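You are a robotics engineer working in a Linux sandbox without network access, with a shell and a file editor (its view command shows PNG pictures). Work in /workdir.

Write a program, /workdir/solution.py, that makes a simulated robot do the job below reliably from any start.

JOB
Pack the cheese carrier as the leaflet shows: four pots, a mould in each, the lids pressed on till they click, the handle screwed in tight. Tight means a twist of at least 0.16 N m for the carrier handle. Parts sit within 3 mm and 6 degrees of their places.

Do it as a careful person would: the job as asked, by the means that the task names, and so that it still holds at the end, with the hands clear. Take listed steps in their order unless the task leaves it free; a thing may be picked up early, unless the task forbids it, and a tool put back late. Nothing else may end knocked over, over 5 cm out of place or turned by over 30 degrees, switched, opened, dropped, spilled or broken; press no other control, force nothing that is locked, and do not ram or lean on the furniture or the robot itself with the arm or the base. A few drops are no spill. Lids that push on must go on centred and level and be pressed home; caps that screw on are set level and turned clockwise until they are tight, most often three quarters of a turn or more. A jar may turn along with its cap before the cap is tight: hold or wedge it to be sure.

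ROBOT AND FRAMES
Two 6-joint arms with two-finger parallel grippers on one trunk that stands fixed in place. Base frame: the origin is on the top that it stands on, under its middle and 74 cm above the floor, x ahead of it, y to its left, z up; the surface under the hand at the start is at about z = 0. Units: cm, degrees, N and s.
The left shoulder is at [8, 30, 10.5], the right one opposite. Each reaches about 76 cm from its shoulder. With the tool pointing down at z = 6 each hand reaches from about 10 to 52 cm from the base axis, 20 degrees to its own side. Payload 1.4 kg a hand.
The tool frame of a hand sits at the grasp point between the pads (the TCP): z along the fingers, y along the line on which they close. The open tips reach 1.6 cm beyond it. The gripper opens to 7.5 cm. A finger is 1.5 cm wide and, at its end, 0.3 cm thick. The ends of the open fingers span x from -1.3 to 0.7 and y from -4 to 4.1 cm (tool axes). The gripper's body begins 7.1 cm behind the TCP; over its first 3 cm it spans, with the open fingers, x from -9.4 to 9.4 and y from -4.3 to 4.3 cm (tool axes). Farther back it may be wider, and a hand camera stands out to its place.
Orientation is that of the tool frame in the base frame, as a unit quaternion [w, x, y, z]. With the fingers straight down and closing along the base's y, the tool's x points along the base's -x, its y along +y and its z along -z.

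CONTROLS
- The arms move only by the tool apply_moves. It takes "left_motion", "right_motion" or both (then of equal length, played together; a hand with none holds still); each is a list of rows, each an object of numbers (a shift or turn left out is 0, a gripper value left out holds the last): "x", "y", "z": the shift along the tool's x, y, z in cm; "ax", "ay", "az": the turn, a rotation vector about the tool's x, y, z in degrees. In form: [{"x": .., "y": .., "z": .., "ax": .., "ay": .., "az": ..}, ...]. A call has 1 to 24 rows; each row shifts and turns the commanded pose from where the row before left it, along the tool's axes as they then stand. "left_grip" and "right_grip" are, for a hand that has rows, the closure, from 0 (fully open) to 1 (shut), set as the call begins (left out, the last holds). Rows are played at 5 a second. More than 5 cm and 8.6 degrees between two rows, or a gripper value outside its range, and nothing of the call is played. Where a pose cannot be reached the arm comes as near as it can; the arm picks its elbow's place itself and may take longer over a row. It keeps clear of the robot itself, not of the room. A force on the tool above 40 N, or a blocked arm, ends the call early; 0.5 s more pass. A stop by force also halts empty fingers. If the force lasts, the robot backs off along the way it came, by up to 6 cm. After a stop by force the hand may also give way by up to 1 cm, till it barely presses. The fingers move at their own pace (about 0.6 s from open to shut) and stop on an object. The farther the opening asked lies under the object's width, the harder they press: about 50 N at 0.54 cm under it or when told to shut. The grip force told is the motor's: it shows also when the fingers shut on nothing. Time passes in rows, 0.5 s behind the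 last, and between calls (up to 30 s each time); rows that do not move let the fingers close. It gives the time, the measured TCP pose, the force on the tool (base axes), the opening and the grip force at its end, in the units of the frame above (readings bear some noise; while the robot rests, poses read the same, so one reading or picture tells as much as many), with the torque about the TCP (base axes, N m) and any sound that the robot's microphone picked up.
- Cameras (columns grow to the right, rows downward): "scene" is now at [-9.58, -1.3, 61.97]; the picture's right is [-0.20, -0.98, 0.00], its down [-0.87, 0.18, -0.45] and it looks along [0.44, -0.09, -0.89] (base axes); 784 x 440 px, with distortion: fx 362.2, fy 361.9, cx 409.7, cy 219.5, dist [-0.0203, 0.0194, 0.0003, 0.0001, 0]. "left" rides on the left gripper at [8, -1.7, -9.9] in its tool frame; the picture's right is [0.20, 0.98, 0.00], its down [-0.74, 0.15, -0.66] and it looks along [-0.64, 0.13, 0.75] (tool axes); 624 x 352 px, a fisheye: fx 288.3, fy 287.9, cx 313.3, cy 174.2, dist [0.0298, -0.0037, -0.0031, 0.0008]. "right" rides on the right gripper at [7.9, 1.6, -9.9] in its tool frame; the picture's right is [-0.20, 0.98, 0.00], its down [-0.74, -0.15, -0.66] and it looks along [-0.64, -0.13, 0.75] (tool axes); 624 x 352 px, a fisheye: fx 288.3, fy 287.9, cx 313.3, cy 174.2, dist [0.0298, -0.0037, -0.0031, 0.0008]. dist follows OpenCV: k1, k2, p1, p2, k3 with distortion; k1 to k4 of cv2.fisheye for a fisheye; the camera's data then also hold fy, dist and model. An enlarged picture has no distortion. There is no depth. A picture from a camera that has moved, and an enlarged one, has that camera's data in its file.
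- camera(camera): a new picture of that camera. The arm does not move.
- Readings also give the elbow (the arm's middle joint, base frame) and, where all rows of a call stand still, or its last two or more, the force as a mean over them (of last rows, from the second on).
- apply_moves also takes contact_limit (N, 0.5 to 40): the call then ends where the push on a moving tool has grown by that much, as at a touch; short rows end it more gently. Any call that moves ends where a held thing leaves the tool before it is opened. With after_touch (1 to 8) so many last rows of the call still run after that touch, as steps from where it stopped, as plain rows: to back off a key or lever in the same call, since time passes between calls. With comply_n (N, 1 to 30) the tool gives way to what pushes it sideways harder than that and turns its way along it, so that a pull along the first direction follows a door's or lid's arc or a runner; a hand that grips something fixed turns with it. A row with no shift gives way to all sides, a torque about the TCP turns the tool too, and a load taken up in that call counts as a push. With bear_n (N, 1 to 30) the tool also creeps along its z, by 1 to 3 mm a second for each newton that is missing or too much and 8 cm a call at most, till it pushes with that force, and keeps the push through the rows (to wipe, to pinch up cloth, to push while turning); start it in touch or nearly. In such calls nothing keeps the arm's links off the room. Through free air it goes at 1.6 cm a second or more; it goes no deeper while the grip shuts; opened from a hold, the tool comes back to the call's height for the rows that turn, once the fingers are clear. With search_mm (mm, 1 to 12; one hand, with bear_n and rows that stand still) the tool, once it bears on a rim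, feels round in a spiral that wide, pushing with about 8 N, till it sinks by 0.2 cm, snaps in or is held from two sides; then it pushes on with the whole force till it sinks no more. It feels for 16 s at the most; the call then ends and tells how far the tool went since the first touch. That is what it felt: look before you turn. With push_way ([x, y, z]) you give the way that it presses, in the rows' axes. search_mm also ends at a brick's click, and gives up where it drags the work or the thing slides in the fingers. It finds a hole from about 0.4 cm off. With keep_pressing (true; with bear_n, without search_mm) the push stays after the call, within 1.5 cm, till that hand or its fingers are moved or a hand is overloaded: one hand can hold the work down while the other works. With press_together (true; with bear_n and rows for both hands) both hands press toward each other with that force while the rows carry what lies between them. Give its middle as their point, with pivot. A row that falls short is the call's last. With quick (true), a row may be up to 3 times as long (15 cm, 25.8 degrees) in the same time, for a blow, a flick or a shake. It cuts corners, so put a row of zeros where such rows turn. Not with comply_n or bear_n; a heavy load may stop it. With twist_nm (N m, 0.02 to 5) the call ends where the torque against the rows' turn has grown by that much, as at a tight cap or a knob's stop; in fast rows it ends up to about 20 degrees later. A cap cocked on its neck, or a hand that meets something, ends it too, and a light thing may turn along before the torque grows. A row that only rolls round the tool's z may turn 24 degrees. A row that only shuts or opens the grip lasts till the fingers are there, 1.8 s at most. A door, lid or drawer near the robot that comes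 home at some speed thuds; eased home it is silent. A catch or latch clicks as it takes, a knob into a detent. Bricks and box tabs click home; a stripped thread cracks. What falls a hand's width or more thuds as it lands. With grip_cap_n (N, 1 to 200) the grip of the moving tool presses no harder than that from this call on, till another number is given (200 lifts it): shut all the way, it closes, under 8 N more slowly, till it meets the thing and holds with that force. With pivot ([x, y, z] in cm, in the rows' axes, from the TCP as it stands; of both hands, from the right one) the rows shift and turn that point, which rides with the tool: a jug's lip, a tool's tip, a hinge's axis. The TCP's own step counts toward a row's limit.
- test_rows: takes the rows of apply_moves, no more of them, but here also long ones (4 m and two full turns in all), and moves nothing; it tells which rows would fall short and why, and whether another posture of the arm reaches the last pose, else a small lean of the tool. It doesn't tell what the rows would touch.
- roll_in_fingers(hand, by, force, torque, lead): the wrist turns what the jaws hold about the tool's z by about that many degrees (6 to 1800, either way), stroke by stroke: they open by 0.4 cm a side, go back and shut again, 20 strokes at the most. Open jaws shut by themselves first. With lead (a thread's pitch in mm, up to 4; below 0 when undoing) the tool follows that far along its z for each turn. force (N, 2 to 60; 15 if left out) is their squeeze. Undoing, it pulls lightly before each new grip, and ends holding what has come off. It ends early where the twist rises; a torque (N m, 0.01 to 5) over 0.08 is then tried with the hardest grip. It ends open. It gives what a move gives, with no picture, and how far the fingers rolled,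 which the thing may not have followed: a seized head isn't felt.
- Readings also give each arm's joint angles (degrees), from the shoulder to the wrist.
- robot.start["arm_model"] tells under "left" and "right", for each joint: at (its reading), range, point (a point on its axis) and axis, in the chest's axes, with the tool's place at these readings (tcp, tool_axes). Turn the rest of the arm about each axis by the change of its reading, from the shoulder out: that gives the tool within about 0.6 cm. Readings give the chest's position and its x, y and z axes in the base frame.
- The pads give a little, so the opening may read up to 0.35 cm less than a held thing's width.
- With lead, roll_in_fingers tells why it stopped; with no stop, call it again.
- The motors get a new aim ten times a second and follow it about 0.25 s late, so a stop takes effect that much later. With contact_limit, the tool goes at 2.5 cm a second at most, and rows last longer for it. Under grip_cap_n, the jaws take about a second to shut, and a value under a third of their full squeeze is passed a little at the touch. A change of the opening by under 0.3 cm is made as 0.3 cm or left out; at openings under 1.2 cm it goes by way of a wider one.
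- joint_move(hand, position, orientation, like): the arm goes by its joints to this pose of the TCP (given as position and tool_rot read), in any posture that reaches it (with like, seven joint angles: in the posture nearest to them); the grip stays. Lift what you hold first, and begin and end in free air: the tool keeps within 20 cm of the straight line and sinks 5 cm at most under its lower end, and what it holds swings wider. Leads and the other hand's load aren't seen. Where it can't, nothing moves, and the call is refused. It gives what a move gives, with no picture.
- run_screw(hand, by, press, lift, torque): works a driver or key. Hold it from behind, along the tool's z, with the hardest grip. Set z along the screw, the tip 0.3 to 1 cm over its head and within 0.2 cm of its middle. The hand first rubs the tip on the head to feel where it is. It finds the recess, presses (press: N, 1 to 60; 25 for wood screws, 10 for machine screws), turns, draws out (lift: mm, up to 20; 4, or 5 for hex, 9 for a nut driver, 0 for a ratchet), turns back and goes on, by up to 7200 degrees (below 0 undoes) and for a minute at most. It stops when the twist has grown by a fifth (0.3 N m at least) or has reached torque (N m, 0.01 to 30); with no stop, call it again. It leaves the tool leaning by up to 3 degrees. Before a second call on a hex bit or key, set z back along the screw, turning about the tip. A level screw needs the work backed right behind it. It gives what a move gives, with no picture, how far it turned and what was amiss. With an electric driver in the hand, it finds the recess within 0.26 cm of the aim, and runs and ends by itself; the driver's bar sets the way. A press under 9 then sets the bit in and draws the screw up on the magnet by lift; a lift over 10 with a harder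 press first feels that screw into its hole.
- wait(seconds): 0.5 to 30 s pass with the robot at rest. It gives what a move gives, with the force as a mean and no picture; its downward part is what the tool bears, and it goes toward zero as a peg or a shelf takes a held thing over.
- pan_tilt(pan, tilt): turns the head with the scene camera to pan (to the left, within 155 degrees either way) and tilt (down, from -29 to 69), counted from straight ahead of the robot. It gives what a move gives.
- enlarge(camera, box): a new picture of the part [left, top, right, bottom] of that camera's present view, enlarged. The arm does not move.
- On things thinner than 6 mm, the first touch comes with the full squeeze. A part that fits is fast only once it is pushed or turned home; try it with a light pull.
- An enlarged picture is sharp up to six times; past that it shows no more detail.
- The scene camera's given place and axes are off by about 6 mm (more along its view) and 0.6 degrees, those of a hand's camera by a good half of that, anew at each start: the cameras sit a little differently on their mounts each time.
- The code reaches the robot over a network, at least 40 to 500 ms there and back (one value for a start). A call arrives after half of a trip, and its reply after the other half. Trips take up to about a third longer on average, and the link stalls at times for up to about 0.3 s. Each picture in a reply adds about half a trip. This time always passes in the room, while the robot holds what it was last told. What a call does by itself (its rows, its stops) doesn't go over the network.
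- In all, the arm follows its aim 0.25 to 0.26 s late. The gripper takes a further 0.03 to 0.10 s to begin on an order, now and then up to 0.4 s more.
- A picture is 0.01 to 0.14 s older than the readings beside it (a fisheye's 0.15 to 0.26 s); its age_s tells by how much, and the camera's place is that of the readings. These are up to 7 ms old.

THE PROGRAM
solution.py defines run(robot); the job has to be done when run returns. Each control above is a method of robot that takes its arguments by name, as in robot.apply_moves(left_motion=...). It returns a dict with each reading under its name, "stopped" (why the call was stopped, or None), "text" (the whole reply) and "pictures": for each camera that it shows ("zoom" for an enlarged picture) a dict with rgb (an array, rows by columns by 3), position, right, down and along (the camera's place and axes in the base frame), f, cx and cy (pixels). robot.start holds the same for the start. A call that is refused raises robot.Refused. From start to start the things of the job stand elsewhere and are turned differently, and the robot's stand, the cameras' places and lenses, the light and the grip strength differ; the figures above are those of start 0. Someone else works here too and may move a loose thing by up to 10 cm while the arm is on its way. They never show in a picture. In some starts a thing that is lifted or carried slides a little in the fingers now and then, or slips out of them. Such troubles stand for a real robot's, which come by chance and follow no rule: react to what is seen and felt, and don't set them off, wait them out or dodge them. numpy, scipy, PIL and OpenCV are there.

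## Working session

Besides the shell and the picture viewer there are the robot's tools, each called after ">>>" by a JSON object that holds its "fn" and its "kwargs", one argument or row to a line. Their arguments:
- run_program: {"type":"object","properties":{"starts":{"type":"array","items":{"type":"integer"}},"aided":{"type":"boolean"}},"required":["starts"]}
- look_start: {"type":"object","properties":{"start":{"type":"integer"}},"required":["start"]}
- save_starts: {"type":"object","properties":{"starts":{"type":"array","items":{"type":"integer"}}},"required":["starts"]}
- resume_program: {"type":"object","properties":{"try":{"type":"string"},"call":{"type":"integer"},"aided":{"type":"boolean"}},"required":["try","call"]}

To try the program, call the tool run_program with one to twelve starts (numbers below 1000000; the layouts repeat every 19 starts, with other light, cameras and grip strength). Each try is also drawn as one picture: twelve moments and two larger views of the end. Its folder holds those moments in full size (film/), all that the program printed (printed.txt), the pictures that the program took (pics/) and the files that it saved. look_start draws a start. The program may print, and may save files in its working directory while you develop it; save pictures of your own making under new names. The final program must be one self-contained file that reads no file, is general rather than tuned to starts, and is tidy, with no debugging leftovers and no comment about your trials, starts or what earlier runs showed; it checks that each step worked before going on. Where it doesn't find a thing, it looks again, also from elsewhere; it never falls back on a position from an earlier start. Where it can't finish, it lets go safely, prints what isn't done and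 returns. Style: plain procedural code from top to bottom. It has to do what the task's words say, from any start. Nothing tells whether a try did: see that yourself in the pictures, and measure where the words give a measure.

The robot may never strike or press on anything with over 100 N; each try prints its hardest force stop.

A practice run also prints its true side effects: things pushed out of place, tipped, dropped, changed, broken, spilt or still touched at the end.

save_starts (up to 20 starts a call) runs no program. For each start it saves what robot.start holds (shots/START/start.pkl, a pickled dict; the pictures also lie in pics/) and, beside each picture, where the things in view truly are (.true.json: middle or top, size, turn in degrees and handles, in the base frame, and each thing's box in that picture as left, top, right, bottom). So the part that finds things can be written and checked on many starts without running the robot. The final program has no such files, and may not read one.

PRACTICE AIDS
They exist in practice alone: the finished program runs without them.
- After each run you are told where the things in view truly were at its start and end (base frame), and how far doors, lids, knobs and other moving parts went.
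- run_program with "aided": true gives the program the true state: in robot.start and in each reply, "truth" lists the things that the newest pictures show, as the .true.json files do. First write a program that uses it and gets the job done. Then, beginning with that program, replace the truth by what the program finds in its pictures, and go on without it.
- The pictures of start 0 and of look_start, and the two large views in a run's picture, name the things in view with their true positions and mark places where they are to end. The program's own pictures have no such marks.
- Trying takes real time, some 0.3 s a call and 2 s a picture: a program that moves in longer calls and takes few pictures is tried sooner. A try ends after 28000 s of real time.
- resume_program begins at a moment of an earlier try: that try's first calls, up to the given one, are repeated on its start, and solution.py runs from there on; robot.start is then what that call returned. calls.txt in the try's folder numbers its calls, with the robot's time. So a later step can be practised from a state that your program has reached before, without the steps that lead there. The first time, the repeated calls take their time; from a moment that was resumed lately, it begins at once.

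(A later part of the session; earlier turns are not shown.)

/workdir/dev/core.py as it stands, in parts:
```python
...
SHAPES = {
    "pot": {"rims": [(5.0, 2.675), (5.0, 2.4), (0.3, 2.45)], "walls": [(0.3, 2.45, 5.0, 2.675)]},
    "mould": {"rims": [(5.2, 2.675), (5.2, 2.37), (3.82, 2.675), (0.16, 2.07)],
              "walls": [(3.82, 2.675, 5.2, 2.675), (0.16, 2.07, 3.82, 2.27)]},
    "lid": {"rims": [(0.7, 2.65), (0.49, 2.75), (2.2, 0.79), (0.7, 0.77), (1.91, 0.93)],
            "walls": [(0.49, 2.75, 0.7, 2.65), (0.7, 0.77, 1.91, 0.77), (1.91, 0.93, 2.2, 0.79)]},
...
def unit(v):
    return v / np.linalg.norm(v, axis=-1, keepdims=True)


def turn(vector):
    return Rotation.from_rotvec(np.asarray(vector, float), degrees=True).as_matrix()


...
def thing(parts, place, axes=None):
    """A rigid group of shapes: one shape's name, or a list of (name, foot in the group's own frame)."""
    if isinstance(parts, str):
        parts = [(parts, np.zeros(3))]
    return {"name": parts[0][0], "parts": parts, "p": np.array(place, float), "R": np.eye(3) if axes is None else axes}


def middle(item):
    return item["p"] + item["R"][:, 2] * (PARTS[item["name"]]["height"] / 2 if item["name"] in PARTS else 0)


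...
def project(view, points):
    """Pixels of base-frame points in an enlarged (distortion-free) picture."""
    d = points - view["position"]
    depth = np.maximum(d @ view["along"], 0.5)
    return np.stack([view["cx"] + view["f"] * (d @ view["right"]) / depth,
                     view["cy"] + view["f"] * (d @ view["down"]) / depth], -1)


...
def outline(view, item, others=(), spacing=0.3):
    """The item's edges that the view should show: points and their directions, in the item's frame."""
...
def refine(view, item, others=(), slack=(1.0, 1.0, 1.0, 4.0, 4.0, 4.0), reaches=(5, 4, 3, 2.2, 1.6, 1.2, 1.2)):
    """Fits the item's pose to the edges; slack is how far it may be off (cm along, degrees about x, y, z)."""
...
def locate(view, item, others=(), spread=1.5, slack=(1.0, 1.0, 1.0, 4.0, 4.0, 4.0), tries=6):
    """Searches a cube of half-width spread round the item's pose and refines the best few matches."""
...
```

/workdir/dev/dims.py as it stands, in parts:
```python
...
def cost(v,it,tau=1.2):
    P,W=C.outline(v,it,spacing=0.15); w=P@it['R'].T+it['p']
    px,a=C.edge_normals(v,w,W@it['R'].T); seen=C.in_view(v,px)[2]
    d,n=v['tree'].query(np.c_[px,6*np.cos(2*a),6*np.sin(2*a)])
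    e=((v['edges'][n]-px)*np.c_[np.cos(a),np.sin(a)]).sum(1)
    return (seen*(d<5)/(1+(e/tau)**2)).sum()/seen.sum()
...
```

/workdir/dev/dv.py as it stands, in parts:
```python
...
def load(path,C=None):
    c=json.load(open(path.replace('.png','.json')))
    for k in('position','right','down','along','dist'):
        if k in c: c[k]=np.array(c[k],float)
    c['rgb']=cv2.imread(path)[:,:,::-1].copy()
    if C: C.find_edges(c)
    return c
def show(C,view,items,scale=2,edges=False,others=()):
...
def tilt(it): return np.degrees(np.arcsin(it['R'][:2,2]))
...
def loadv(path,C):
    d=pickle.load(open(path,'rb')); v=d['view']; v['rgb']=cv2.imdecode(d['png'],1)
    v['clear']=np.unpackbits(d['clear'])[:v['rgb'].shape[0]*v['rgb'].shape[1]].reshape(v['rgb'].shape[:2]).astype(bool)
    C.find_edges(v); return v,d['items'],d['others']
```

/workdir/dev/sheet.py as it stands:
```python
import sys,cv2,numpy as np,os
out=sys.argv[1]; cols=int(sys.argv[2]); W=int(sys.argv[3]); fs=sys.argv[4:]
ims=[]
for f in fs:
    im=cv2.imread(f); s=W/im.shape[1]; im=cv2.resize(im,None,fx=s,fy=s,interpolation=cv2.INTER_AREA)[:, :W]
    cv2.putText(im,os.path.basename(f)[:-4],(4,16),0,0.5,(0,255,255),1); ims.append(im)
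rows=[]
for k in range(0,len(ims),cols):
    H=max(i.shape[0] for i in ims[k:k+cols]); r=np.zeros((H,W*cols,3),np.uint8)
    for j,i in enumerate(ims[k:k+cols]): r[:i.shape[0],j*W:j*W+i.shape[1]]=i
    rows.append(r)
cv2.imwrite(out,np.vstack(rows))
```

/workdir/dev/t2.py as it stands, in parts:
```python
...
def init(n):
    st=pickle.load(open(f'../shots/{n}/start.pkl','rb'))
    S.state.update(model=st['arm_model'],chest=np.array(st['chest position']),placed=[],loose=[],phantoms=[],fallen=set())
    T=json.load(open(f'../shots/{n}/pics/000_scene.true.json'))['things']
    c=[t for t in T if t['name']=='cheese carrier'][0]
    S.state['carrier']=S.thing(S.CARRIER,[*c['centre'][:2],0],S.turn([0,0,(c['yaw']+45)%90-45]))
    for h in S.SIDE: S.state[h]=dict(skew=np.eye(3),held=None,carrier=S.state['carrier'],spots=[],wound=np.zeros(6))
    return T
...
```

View /tmp/s1.png

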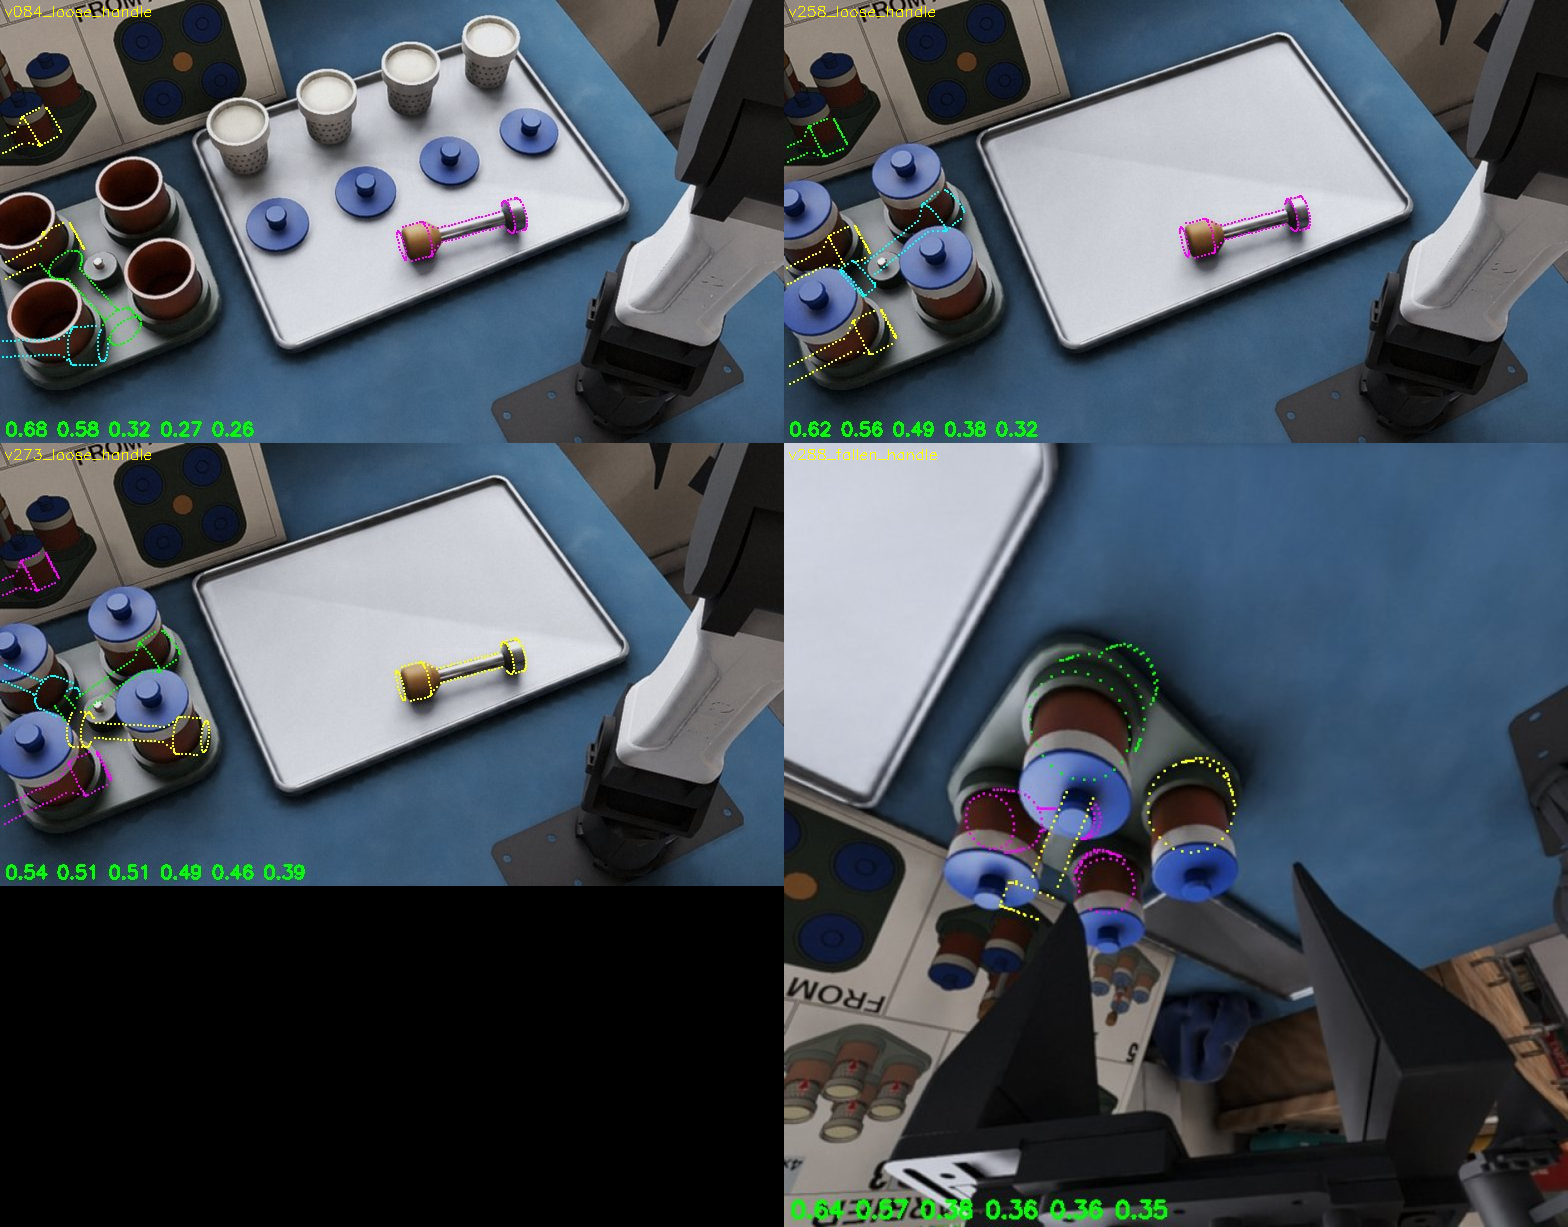

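```bash
cd /workdir/dev; cat > c1.py <<'E'
import json,glob,cv2,numpy as np
from dv import *
def proj(c,P):
    d=np.atleast_2d(P)-c['position']; X=np.stack([d@c['right'],d@c['down'],d@c['along']],1)
    K=np.array([[c['f'],0,c['cx']],[0,c.get('fy',c['f']),c['cy']],[0,0,1]])
    if len(c['dist'])==4: return cv2.fisheye.projectPoints(X[None],np.zeros(3),np.zeros(3),K,c['dist'])[0][0]
    return cv2.projectPoints(X,np.zeros(3),np.zeros(3),K,c['dist'])[0][:,0]
tiles=[]
for n in range(19):
  for cam in('scene','right'):
    p=f'../shots/{n}/pics/000_{cam}.png'; c=load(p); T=json.load(open(p.replace('.png','.true.json')))['things']
    for t in T:
        if t['name']=='carrier handle':
            l,tp,r,b=t['box']; cx,cy=(l+r)//2,(tp+b)//2; h=max(r-l,b-tp)//2+8
            im=cv2.getRectSubPix(c['rgb'],(2*h,2*h),(cx,cy)); im=cv2.resize(im,(200,200),interpolation=cv2.INTER_CUBIC)
            a=c['rgb'][max(tp,0):b,max(l,0):r].reshape(-1,3).astype(float); k=np.argsort(-(a[:,0]-a[:,2]))[:max(5,len(a)//25)]
            m=np.median(a[k],0)
            cv2.putText(im,f'{n}{cam[0]}',(2,14),0,.5,(255,255,0),1); tiles.append(im)
            s=''
            for q in T:
                if q['name']=='cheese pot':
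                    l,tp,r,b=q['box']; a=c['rgb'][max(tp,0):b,max(l,0):r].reshape(-1,3).astype(float); k=np.argsort(-(a[:,0]-a[:,2]))[:max(5,len(a)//8)]; mp=np.median(a[k],0)
                    s=f'pot {mp} hue {(mp[1]-mp[2])/(mp[0]-mp[2]):.2f} g/r {mp[1]/mp[0]:.2f}'
            print(n,cam,t['centre'],t['size'],t['tilt'],t['yaw'],m,f'hue {(m[1]-m[2])/(m[0]-m[2]+1e-6):.2f} g/r {m[1]/m[0]:.2f} b/r {m[2]/m[0]:.2f}',s)
while len(tiles)%8: tiles.append(tiles[0]*0)
cv2.imwrite('/tmp/s1.png',np.vstack([np.hstack(tiles[k:k+8]) for k in range(0,len(tiles),8)])[:,:,::-1])
E
python c1.py
```

```text
Traceback (most recent call last):
  File "/workdir/dev/c1.py", line 14, in <module>
    l,tp,r,b=t['box']; cx,cy=(l+r)//2,(tp+b)//2; h=max(r-l,b-tp)//2+8
             ~^^^^^^^
KeyError: 'box'
```

View /tmp/s1.png

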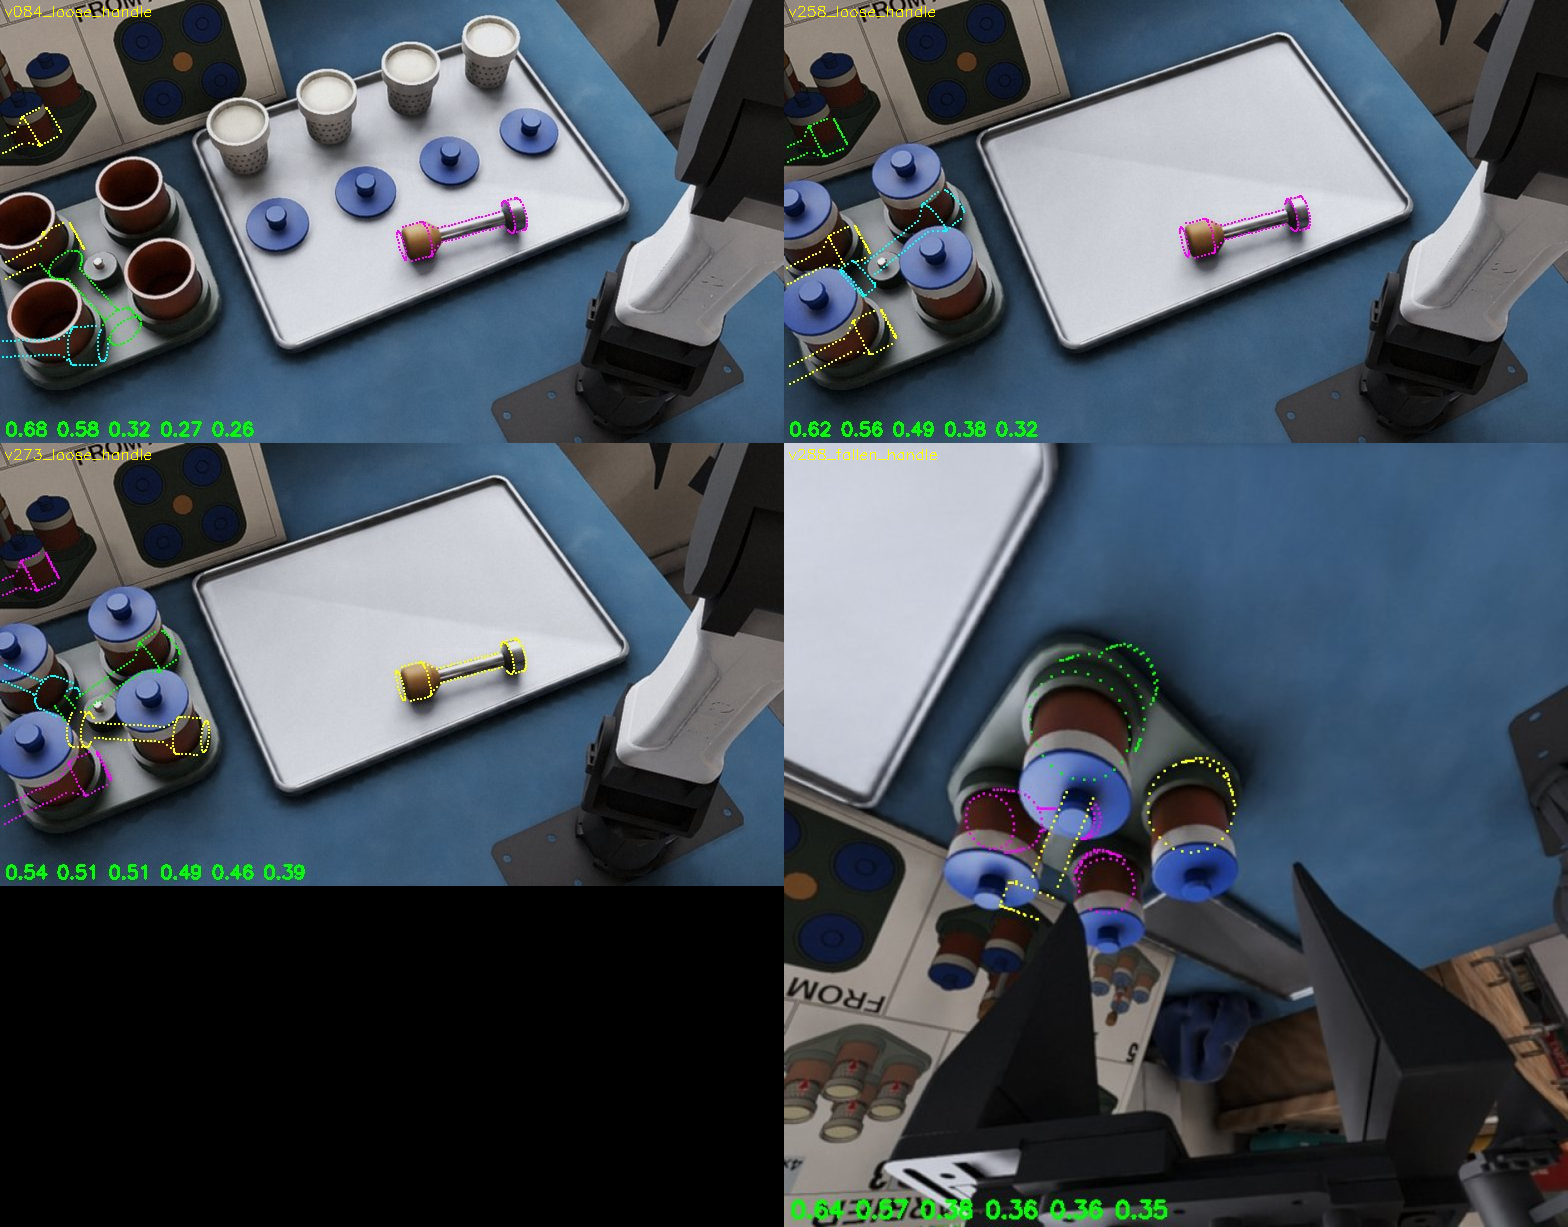

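```bash
cd /workdir/dev; sed -i "s/if t\['name'\]=='carrier handle':/if t['name']=='carrier handle' and 'box' in t:/; s/if q\['name'\]=='cheese pot':/if q['name']=='cheese pot' and 'box' in q:/" c1.py; python c1.py && cp /tmp/s1.png /tmp/s2.png
```

```text
0 right [24.8, -45.3, 2.0] [3.0, 3.0, 10.5] 89 51.0 [225. 184. 124.] hue 0.59 g/r 0.82 b/r 0.55 
1 scene [21.3, -37.2, 2.0] [3.0, 3.0, 10.5] 89 167.0 [176.5 145.  109.5] hue 0.53 g/r 0.82 b/r 0.62 pot [59. 30. 23.] hue 0.19 g/r 0.51
1 right [21.3, -37.2, 2.0] [3.0, 3.0, 10.5] 89 167.0 [34.  8. 11.] hue -0.13 g/r 0.24 b/r 0.32 
2 scene [3.5, -49.6, 1.5] [3.0, 3.0, 10.5] 89 -100.0 [163. 133.  82.] hue 0.63 g/r 0.82 b/r 0.50 pot [66. 35. 27.] hue 0.21 g/r 0.53
3 scene [23.4, -34.3, 2.1] [3.0, 3.0, 10.5] 89 87.0 [191.  160.  110.5] hue 0.61 g/r 0.84 b/r 0.58 pot [96.5 45.5 30. ] hue 0.23 g/r 0.47
3 right [23.4, -34.3, 2.1] [3.0, 3.0, 10.5] 89 87.0 [34. 10. 12.] hue -0.09 g/r 0.29 b/r 0.35 
4 scene [10.5, -48.3, 1.5] [3.0, 3.0, 10.5] 89 -115.0 [103.  97.  93.] hue 0.40 g/r 0.94 b/r 0.90 pot [53. 25. 17.] hue 0.22 g/r 0.47
4 right [10.5, -48.3, 1.5] [3.0, 3.0, 10.5] 89 -115.0 [225. 199. 144.] hue 0.68 g/r 0.88 b/r 0.64 
5 scene [22.7, -38.2, 2.1] [3.0, 3.0, 10.5] 89 100.0 [175.5 179.5 179. ] hue -0.14 g/r 1.02 b/r 1.02 pot [72. 35. 25.] hue 0.21 g/r 0.49
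5 right [22.7, -38.2, 2.1] [3.0, 3.0, 10.5] 89 100.0 [44. 13. 15.] hue -0.07 g/r 0.30 b/r 0.34 
6 scene [25.0, -38.1, 2.0] [3.0, 3.0, 10.5] 90 -21.0 [128.5 125.5 126. ] hue -0.20 g/r 0.98 b/r 0.98 pot [62. 21. 10.] hue 0.21 g/r 0.34
6 right [25.0, -38.1, 2.0] [3.0, 3.0, 10.5] 90 -21.0 [48. 15. 18.] hue -0.10 g/r 0.31 b/r 0.38 
7 scene [23.7, -25.1, 2.1] [3.0, 3.0, 10.5] 89 -97.0 [158. 118.  73.] hue 0.53 g/r 0.75 b/r 0.46 pot [75. 36. 26.] hue 0.20 g/r 0.48
7 right [23.7, -25.1, 2.1] [3.0, 3.0, 10.5] 89 -97.0 [166. 161. 151.] hue 0.67 g/r 0.97 b/r 0.91 
8 scene [22.5, -37.2, 2.1] [3.0, 3.0, 10.5] 89 173.0 [174. 146. 106.] hue 0.59 g/r 0.84 b/r 0.61 pot [61. 28. 18.] hue 0.23 g/r 0.46
8 right [22.5, -37.2, 2.1] [3.0, 3.0, 10.5] 89 173.0 [52. 13. 16.] hue -0.08 g/r 0.25 b/r 0.31 
9 scene [22.1, -34.4, 2.1] [3.0, 3.0, 10.5] 89 -85.0 [214.  165.  112.5] hue 0.52 g/r 0.77 b/r 0.53 pot [109.5  50.5  37.5] hue 0.18 g/r 0.46
9 right [22.1, -34.4, 2.1] [3.0, 3.0, 10.5] 89 -85.0 [31. 13. 14.] hue -0.06 g/r 0.42 b/r 0.45 
10 scene [23.1, -33.4, 2.0] [3.0, 3.0, 10.5] 89 -108.0 [199. 162. 111.] hue 0.58 g/r 0.81 b/r 0.56 pot [68. 33. 23.] hue 0.22 g/r 0.49
10 right [23.1, -33.4, 2.0] [3.0, 3.0, 10.5] 89 -108.0 [97. 95. 87.] hue 0.80 g/r 0.98 b/r 0.90 
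11 scene [9.8, -46.7, 1.5] [3.0, 3.0, 10.5] 89 -100.0 [182.  131.5  82. ] hue 0.49 g/r 0.72 b/r 0.45 pot [63.  28.5 19. ] hue 0.22 g/r 0.45
12 scene [13.6, -41.1, 1.5] [3.0, 3.0, 10.5] 89 -146.0 [83. 82. 83.] hue -1000000.00 g/r 0.99 b/r 1.00 pot [52. 26. 20.] hue 0.19 g/r 0.50
13 scene [18.0, -26.7, 1.9] [3.0, 3.0, 10.5] 85 179.0 [195. 159. 107.] hue 0.59 g/r 0.82 b/r 0.55 pot [104.  53.  38.] hue 0.23 g/r 0.51
13 right [18.0, -26.7, 1.9] [3.0, 3.0, 10.5] 85 179.0 [180. 176. 163.] hue 0.76 g/r 0.98 b/r 0.91 
14 scene [17.8, -25.4, 1.8] [3.0, 3.0, 10.5] 85 -122.0 [180.  140.5  95. ] hue 0.54 g/r 0.78 b/r 0.53 pot [77. 35. 25.] hue 0.19 g/r 0.45
14 right [17.8, -25.4, 1.8] [3.0, 3.0, 10.5] 85 -122.0 [132.  133.  127.5] hue 1.22 g/r 1.01 b/r 0.97 
15 scene [18.2, -34.2, 1.9] [3.0, 3.0, 10.5] 85 103.0 [218. 171. 119.] hue 0.53 g/r 0.78 b/r 0.55 pot [111.   52.5  39. ] hue 0.19 g/r 0.47
15 right [18.2, -34.2, 1.9] [3.0, 3.0, 10.5] 85 103.0 [119. 109. 101.] hue 0.44 g/r 0.92 b/r 0.85 
16 scene [23.3, -38.1, 2.1] [3.0, 3.0, 10.5] 91 -8.0 [169.5 129.   82.5] hue 0.53 g/r 0.76 b/r 0.49 pot [89. 41. 29.] hue 0.20 g/r 0.46
16 right [23.3, -38.1, 2.1] [3.0, 3.0, 10.5] 91 -8.0 [31.  9. 12.] hue -0.16 g/r 0.29 b/r 0.39 
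17 scene [23.8, -33.4, 2.1] [3.0, 3.0, 10.5] 89 -75.0 [183. 138.  85.] hue 0.54 g/r 0.75 b/r 0.46 pot [88.  39.  25.5] hue 0.22 g/r 0.44
17 right [23.8, -33.4, 2.1] [3.0, 3.0, 10.5] 89 -75.0 [187. 176. 164.] hue 0.52 g/r 0.94 b/r 0.88 
18 scene [4.6, -49.6, 1.5] [3.0, 3.0, 10.5] 89 -125.0 [197.5 152.   91. ] hue 0.57 g/r 0.77 b/r 0.46 pot [53. 24. 15.] hue 0.24 g/r 0.45
18 right [4.6, -49.6, 1.5] [3.0, 3.0, 10.5] 89 -125.0 [149. 139. 123.] hue 0.62 g/r 0.93 b/r 0.83 
```

View /tmp/s2.png

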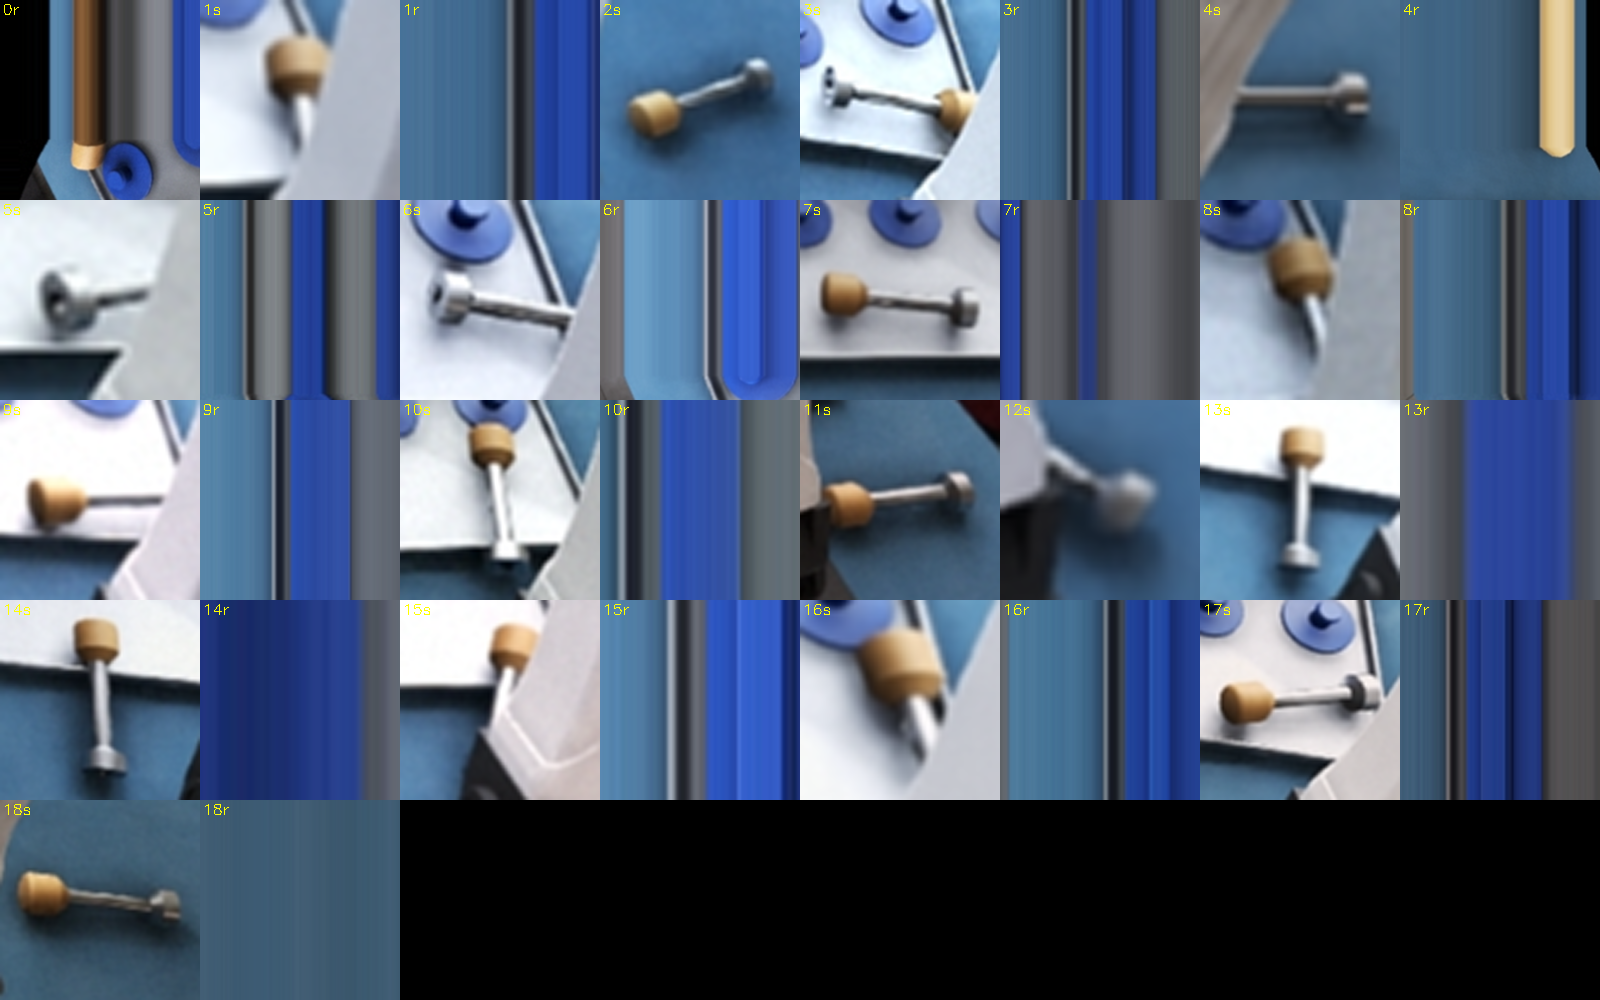

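```bash
cd /workdir/runs; ls 003_start16/pics 004_start16/pics 005_start7/pics | grep png | tr '\n' ' '; cat ../dev/dims.py | head -60; cd ../dev; python sheet.py /tmp/s1.png 4 390 ../runs/003_start16/pics/*zoom*.png ../runs/004_start16/pics/*zoom*.png
```

```text
000_left.png 000_right.png 000_scene.png 001_zoom.png 002_zoom.png 003_zoom.png 004_zoom.png 005_zoom.png 006_zoom.png 007_zoom.png 008_zoom.png 009_zoom.png 000_left.png 000_right.png 000_scene.png 025_left.png 032_zoom.png 000_left.png 000_right.png 000_scene.png 001_zoom.png 002_zoom.png 003_zoom.png 004_zoom.png 007_zoom.png 011_zoom.png 014_zoom.png 019_zoom.png 023_zoom.png 026_zoom.png 030_zoom.png import core as C
from dv import *
from scipy.optimize import minimize
def cost(v,it,tau=1.2):
    P,W=C.outline(v,it,spacing=0.15); w=P@it['R'].T+it['p']
    px,a=C.edge_normals(v,w,W@it['R'].T); seen=C.in_view(v,px)[2]
    d,n=v['tree'].query(np.c_[px,6*np.cos(2*a),6*np.sin(2*a)])
    e=((v['edges'][n]-px)*np.c_[np.cos(a),np.sin(a)]).sum(1)
    return (seen*(d<5)/(1+(e/tau)**2)).sum()/seen.sum()
def fitdims(name,make,x0,cases,rounds=3,span=0.2):
    x=np.array(x0,float); C.SHAPES.update(make(x))
    its=[(v,C.locate(v,it)) for v,it in cases]
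    for r in range(rounds):
        for k in range(len(x)):
            best=[]
            for d in np.linspace(-span,span,9)/(1+1.5*r):
                y=x.copy(); y[k]+=d; C.SHAPES.update(make(y))
                best.append((np.mean([cost(v,C.refine(v,it,reaches=(3,2,1.2,1.2))) for v,it in its]),y[k]))
            x[k]=max(best)[1]; C.SHAPES.update(make(x)); its=[(v,C.refine(v,it)) for v,it in its]
        print(name,np.round(x,3).tolist(),[round(cost(v,it),2) for v,it in its])
    for v,it in its: print('   ',it['p'],tilt(it))
    return its
def crop(v,it,size=420):
    P,_=C.outline(v,it); px=C.project(v,P@it['R'].T+it['p']); lo,hi=px.min(0),px.max(0); h=(hi-lo).max()/2+12; m=(lo+hi)/2; s=size/(2*h)
    im=show(C,v,[it],s); im=cv2.copyMakeBorder(im,size,size,size,size,0); a=(m*s+size/2).astype(int)
    return im[a[1]:a[1]+size,a[0]:a[0]+size]
if __name__=='__main__':
    D='../runs/005_start7/pics/'; L=lambda f,D=D: load(D+f+'_zoom.png',C); out=[]
    def pot(x): return {'pot':{'rims':[(5,2.675),(5,x[0]),(x[1],x[2])],'walls':[(x[1],x[2],5,2.675)]}}
    v4=L('032','../runs/004_start16/pics/'); v3=L('008','../runs/003_start16/pics/')
    out+=fitdims('pot',pot,[2.4,0.15,2.5],[(L('030'),C.thing('pot',[37.8,26.9,.6])),(v4,C.thing('pot',[39.1,18.9,.6])),(v3,C.thing('pot',[40,18.9,.6])),(v3,C.thing('pot',[40,27.3,.6]))])
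    def mo(x): return {'mould':{'rims':[(5.2,2.675),(5.2,x[0]),(x[1],x[2]),(x[5],x[3])],'walls':[(x[1],x[2],5.2,2.675),(x[5],x[3],x[1],x[4])]}}
    out+=fitdims('mould',mo,[2.4,3.9,2.675,2.1,2.25,0.15],[(L('014'),C.thing('mould',[39.8,-19.3,.6])),(L('011'),C.thing('mould',[40,-20,0])),(L('002'),C.thing('mould',[39.8,-19.3,.6])),(L('004'),C.thing('mould',[40,-28.3,0]))])
    def lid(x): return {'lid':{'rims':[(x[0],x[1]),(x[2],2.75),(2.2,x[3]),(x[0],x[4]),(x[5],x[6])],'walls':[(x[2],2.75,x[0],x[1]),(x[0],x[4],x[5],x[4]),(x[5],x[6],2.2,x[3])]}}
    out+=fitdims('lid',lid,[0.7,2.7,0.45,0.78,0.75,1.9,0.9],[(L('011'),C.thing('lid',[31.3,-19.3,.6])),(L('019'),C.thing('lid',[31.3,-19.3,.6])),(L('002'),C.thing('lid',[31.3,-19.3,.6])),(L('007'),C.thing('lid',[31.5,-28,0]))])
    def h(x): return {'handle':{'rims':[(x[0],x[1]),(x[2],x[1]),(x[7],x[8]),(x[5],1.47)],'walls':[(x[0],x[1],x[2],x[1]),(x[2],x[1],x[3],x[4]),(x[3],x[4],x[6],x[4]),(x[6],x[9],x[5],1.47),(x[5],1.47,x[10],1.47),(x[10],1.47,x[7],x[8])]}}
    R=C.turn([0,0,83])@C.turn([0,89,0]); p=np.array([23.7,-25.1,2.1])-5.25*R[:,2]
    out+=fitdims('handle',h,[0.0,1.4,1.0,1.6,0.58,8.3,7.6,10.5,1.25,0.7,10.2],[(L('001'),C.thing('handle',p,R)),(L('007'),C.thing('handle',p,R)),(L('019'),C.thing('handle',p,R)),(L('003'),C.thing('handle',p+[0,-1,-.5],R))])
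    ims=[crop(v,it) for v,it in out]
    cv2.imwrite('../pics/a.png',np.vstack([np.hstack(ims[k:k+4]) for k in range(0,16,4)]))
```

View /tmp/s1.png

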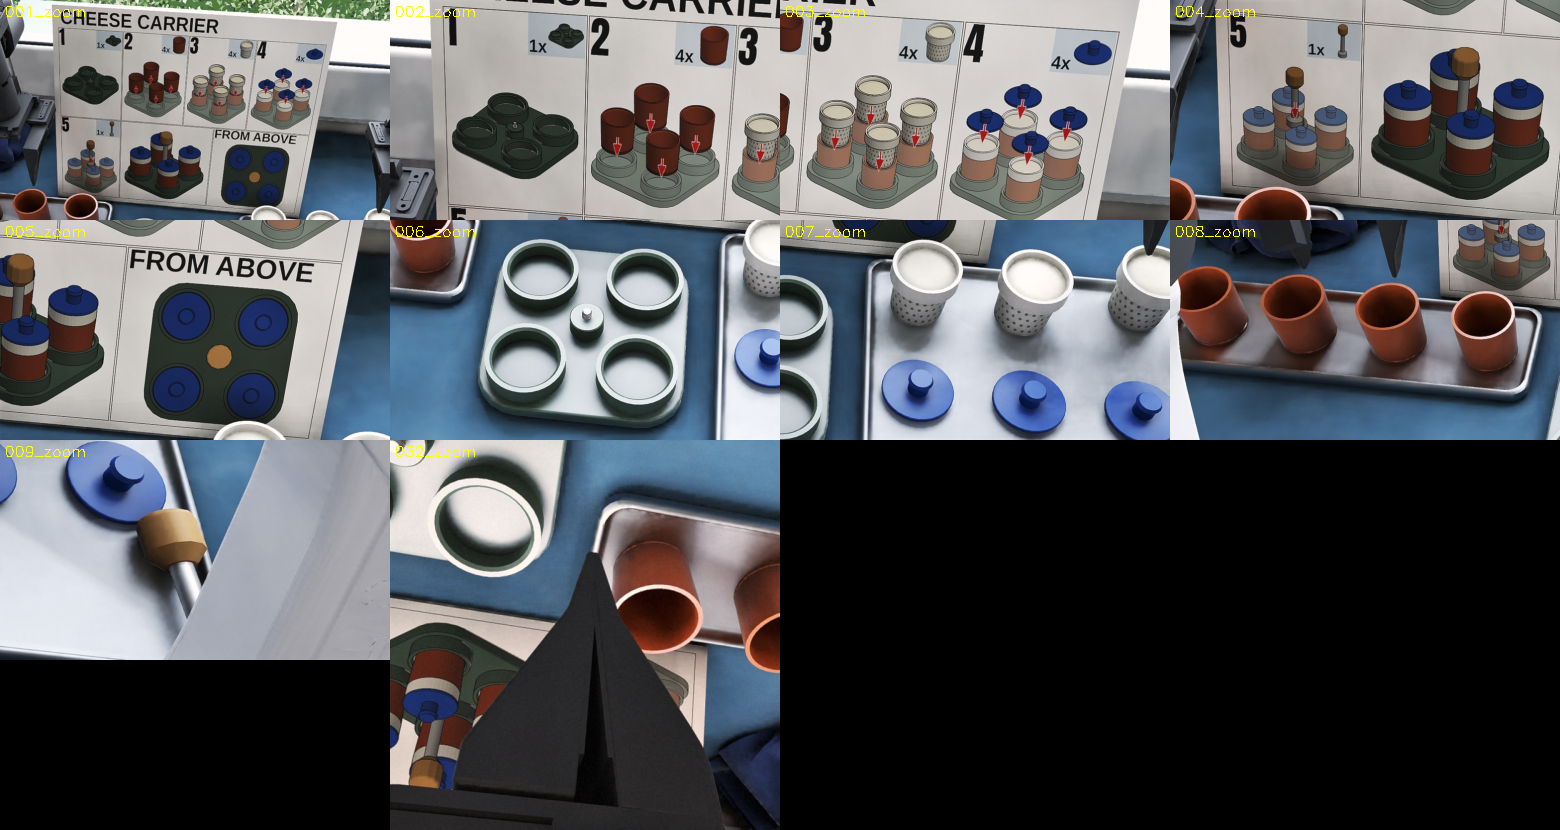

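```bash
cd /workdir/dev; cat > c2.py <<'E'
import core as C
from dv import *
def crop(v,it,size=520,edges=True):
    P,_=C.outline(v,it); px=C.project(v,P@it['R'].T+it['p']); lo,hi=px.min(0),px.max(0); h=(hi-lo).max()/2+12; m=(lo+hi)/2; s=size/(2*h)
    im=show(C,v,[it],s,edges); im=cv2.copyMakeBorder(im,size,size,size,size,0); a=(m*s+size/2).astype(int)
    return im[a[1]:a[1]+size,a[0]:a[0]+size]
if __name__=='__main__':
    D='../runs/005_start7/pics/'; L=lambda f,D=D: load(D+f+'_zoom.png',C)
    R=C.turn([0,0,83])@C.turn([0,89,0]); p=np.array([23.7,-25.1,2.1])-5.25*R[:,2]
    cases=[(L('001'),p),(L('007'),p),(L('019'),p),(L('003'),p+[0,-1,-.5])]+[(loadv(f'../runs/009_start7/{n}_loose_handle.pkl',C)[0],p+[0,1,-.3]) for n in('v084','v273')]
    ims=[]
    for v,q in cases:
        it=C.locate(v,C.thing('handle',q,R)); print(it['p'],it['R'][:,2],it['fit'],it['count'],v['f']/np.linalg.norm(v['position']-it['p'])); ims.append(crop(v,it))
    cv2.imwrite('/tmp/s1.png',np.vstack([np.hstack(ims[k:k+3]) for k in (0,3)]))
E
python c2.py
```

```text
[ 24.07 -29.99  -0.46] [0.1  0.99 0.03] 0.8057518436829951 148 26.933918514362894
[ 23.35 -31.02   1.49] [ 0.08  1.   -0.02] 0.8517564304009354 132 22.182920896216807
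[ 23.13 -29.26   1.67] [0.09 1.   0.01] 0.831750221210095 117 47.88314352026551
[ 22.66 -31.24   2.13] [0.09 1.   0.01] 0.6779076143269875 107 6.412945369112126
[ 23.85 -30.14  -0.4 ] [0.1  0.99 0.04] 0.7071043394282631 147 11.343930929114535
[ 24.09 -30.18  -0.45] [0.1  0.99 0.04] 0.7077348651061869 147 11.320789303493713
```

View /tmp/s1.png

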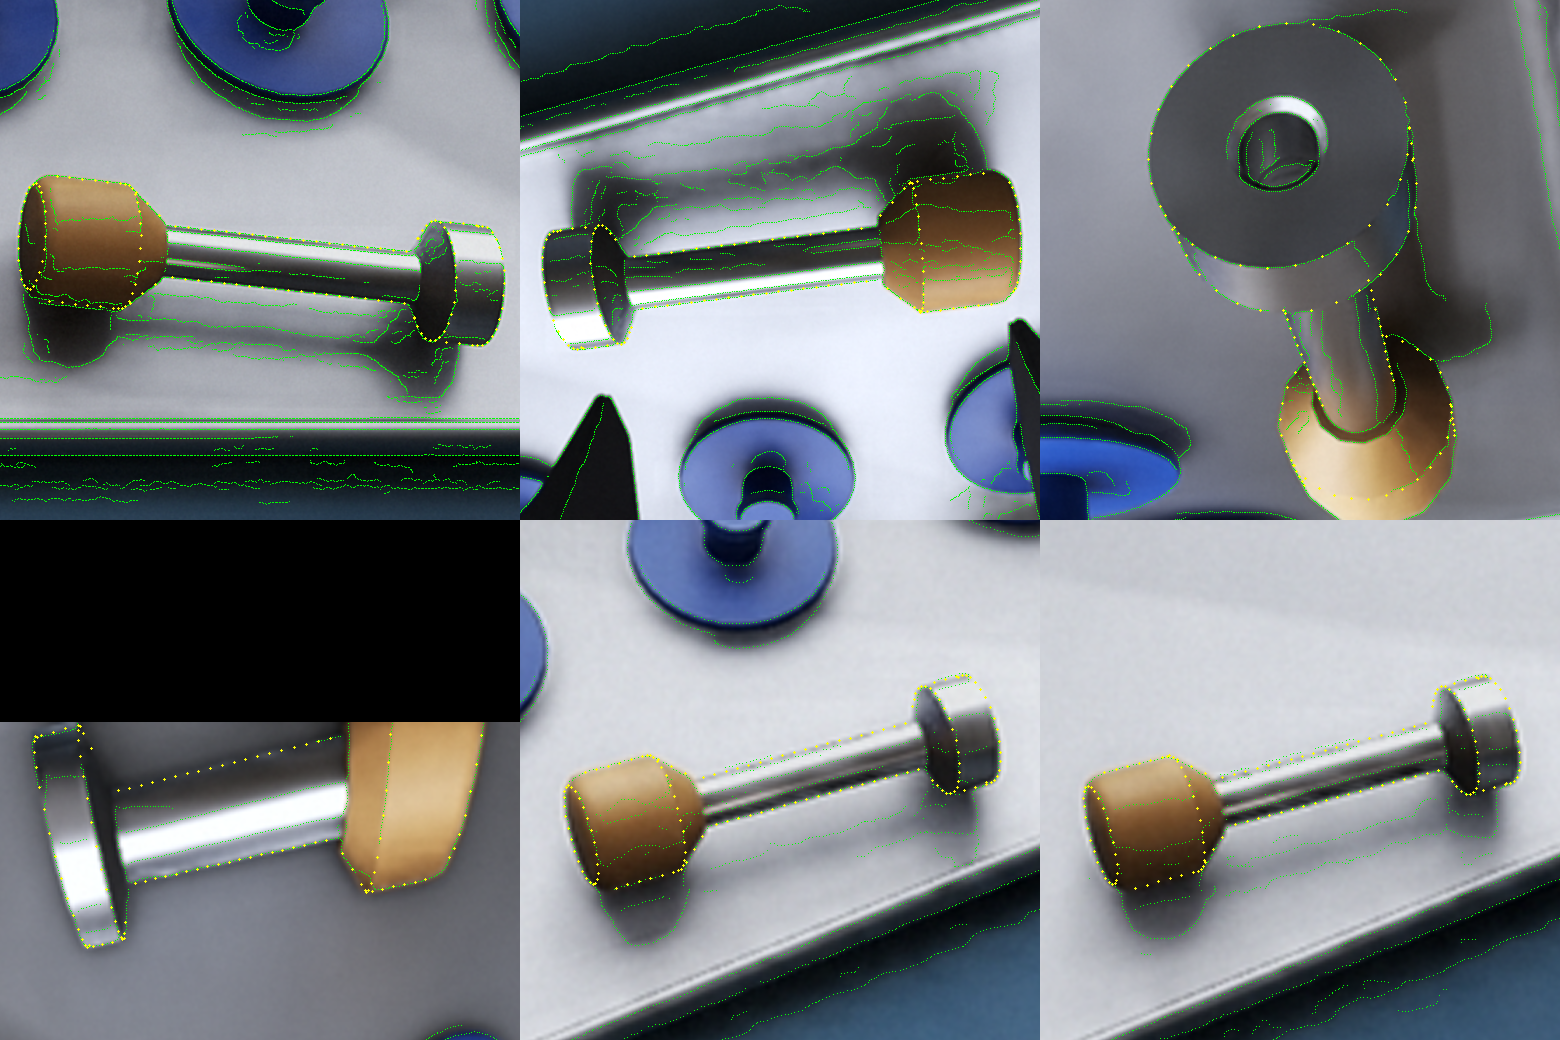

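```bash
cd /workdir/dev; cat > c3.py <<'E'
import core as C
from dv import *
from c2 import crop
from dims import cost
D='../runs/005_start7/pics/'; L=lambda f,D=D: load(D+f+'_zoom.png',C)
R=C.turn([0,0,83])@C.turn([0,89.4,0]); c=np.array([23.7,-25.1,2.05]); p=c-5.25*R[:,2]
grp=[('lid',np.array([31.3,y,.6])-c) for y in(-10.9,-19.3,-27.7,-36.1)]+[('mould',np.array([39.8,y,.6])-c) for y in(-10.9,-19.3,-27.7,-36.1)]
cases=[]
for nm,v in [('001',L('001')),('007',L('007')),('v084',loadv('../runs/009_start7/v084_loose_handle.pkl',C)[0])]:
    g=C.locate(v,C.thing(grp,c),spread=2.5,slack=(2,2,2,5,5,5),tries=10); g=C.refine(v,g,slack=(2,2,2,5,5,5))
    h=C.thing('handle',g['p']+g['R']@(p-c),g['R']@R); f=C.locate(v,h,spread=1)
    m=(C.middle(f)-g['p'])@g['R']; s=C.unit(g['p']-v['position'])@g['R']; d=np.linalg.norm(g['p']-v['position'])
    print(nm,g['p']-c,g['fit'],g['count'],tilt(g),'handle off',m,'along',m@s,'dist',d,'%',100*m@s/d,f['fit'])
    cases.append((v,dict(f,p=f['p']-(m@s)*(g['R']@s))))
def h(x): return {'handle':{'rims':[(x[0],x[1]),(x[2],x[1]),(x[7],x[8]),(x[5],x[11])],'walls':[(x[0],x[1],x[2],x[1]),(x[2],x[1],x[3],x[4]),(x[3],x[4],x[6],x[4]),(x[6],x[9],x[5],x[11]),(x[5],x[11],x[10],x[11]),(x[10],x[11],x[7],x[8])]}}
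x=np.array([0,1.39,1.1,1.6,.6,8.35,7.46,10.5,1.24,.7,10.35,1.46])*.975
C.SHAPES.update(h(x)); sl=(.3,.3,.003,2,2,2)
its=[(v,C.refine(v,it,slack=sl)) for v,it in cases]
for r in range(4):
    for k in range(1,len(x)):
        best=[]
        for d in np.linspace(-.12,.12,9)/(1+r):
            y=x.copy(); y[k]+=d; C.SHAPES.update(h(y))
            best.append((np.mean([cost(v,C.refine(v,it,slack=sl,reaches=(3,2,1.2,1.2))) for v,it in its]),y[k]))
        x[k]=max(best)[1]; C.SHAPES.update(h(x)); its=[(v,C.refine(v,it,slack=sl)) for v,it in its]
    print(np.round(x,3).tolist(),[round(cost(v,it),2) for v,it in its])
cv2.imwrite('/tmp/s1.png',np.hstack([crop(v,it,edges=False) for v,it in its]))
E
time python c3.py
```

```text
001 [ 0.74  0.46 -2.27] 0.6163722839616845 407 [-1.21 -0.81] handle off [ 0.18 -0.14 -0.12] along 0.22671520173716941 dist 74.99160905468479 % 0.3023207590756533 0.8146105221723393
007 [ 0.07 -0.66 -0.78] 0.5022553259164604 1022 [2.23 1.77] handle off [ 0.   -0.03  0.12] along -0.09954225131742774 dist 18.914869902102723 % -0.5262645306715107 0.8575421914884672
v084 [ 0.68  0.22 -2.27] 0.8541939296050766 1365 [-0.26 -0.54] handle off [ 0.03 -0.08 -0.07] along 0.10075675757686202 dist 73.97063838299212 % 0.1362118264481935 0.7075961458858624
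[0.0, 1.385, 1.102, 1.53, 0.615, 8.261, 7.363, 10.357, 1.329, 0.682, 10.211, 1.484] [np.float64(0.7), np.float64(0.68), np.float64(0.67)]
[0.0, 1.4, 1.072, 1.56, 0.6, 8.291, 7.363, 10.402, 1.329, 0.622, 10.256, 1.469] [np.float64(0.76), np.float64(0.75), np.float64(0.69)]
[0.0, 1.4, 1.072, 1.57, 0.6, 8.291, 7.363, 10.402, 1.329, 0.663, 10.296, 1.479] [np.float64(0.76), np.float64(0.75), np.float64(0.69)]
[0.0, 1.393, 1.088, 1.578, 0.6, 8.314, 7.386, 10.432, 1.322, 0.67, 10.319, 1.479] [np.float64(0.77), np.float64(0.77), np.float64(0.69)]
real	0m7.945s
user	0m7.519s
sys	0m0.594s
```

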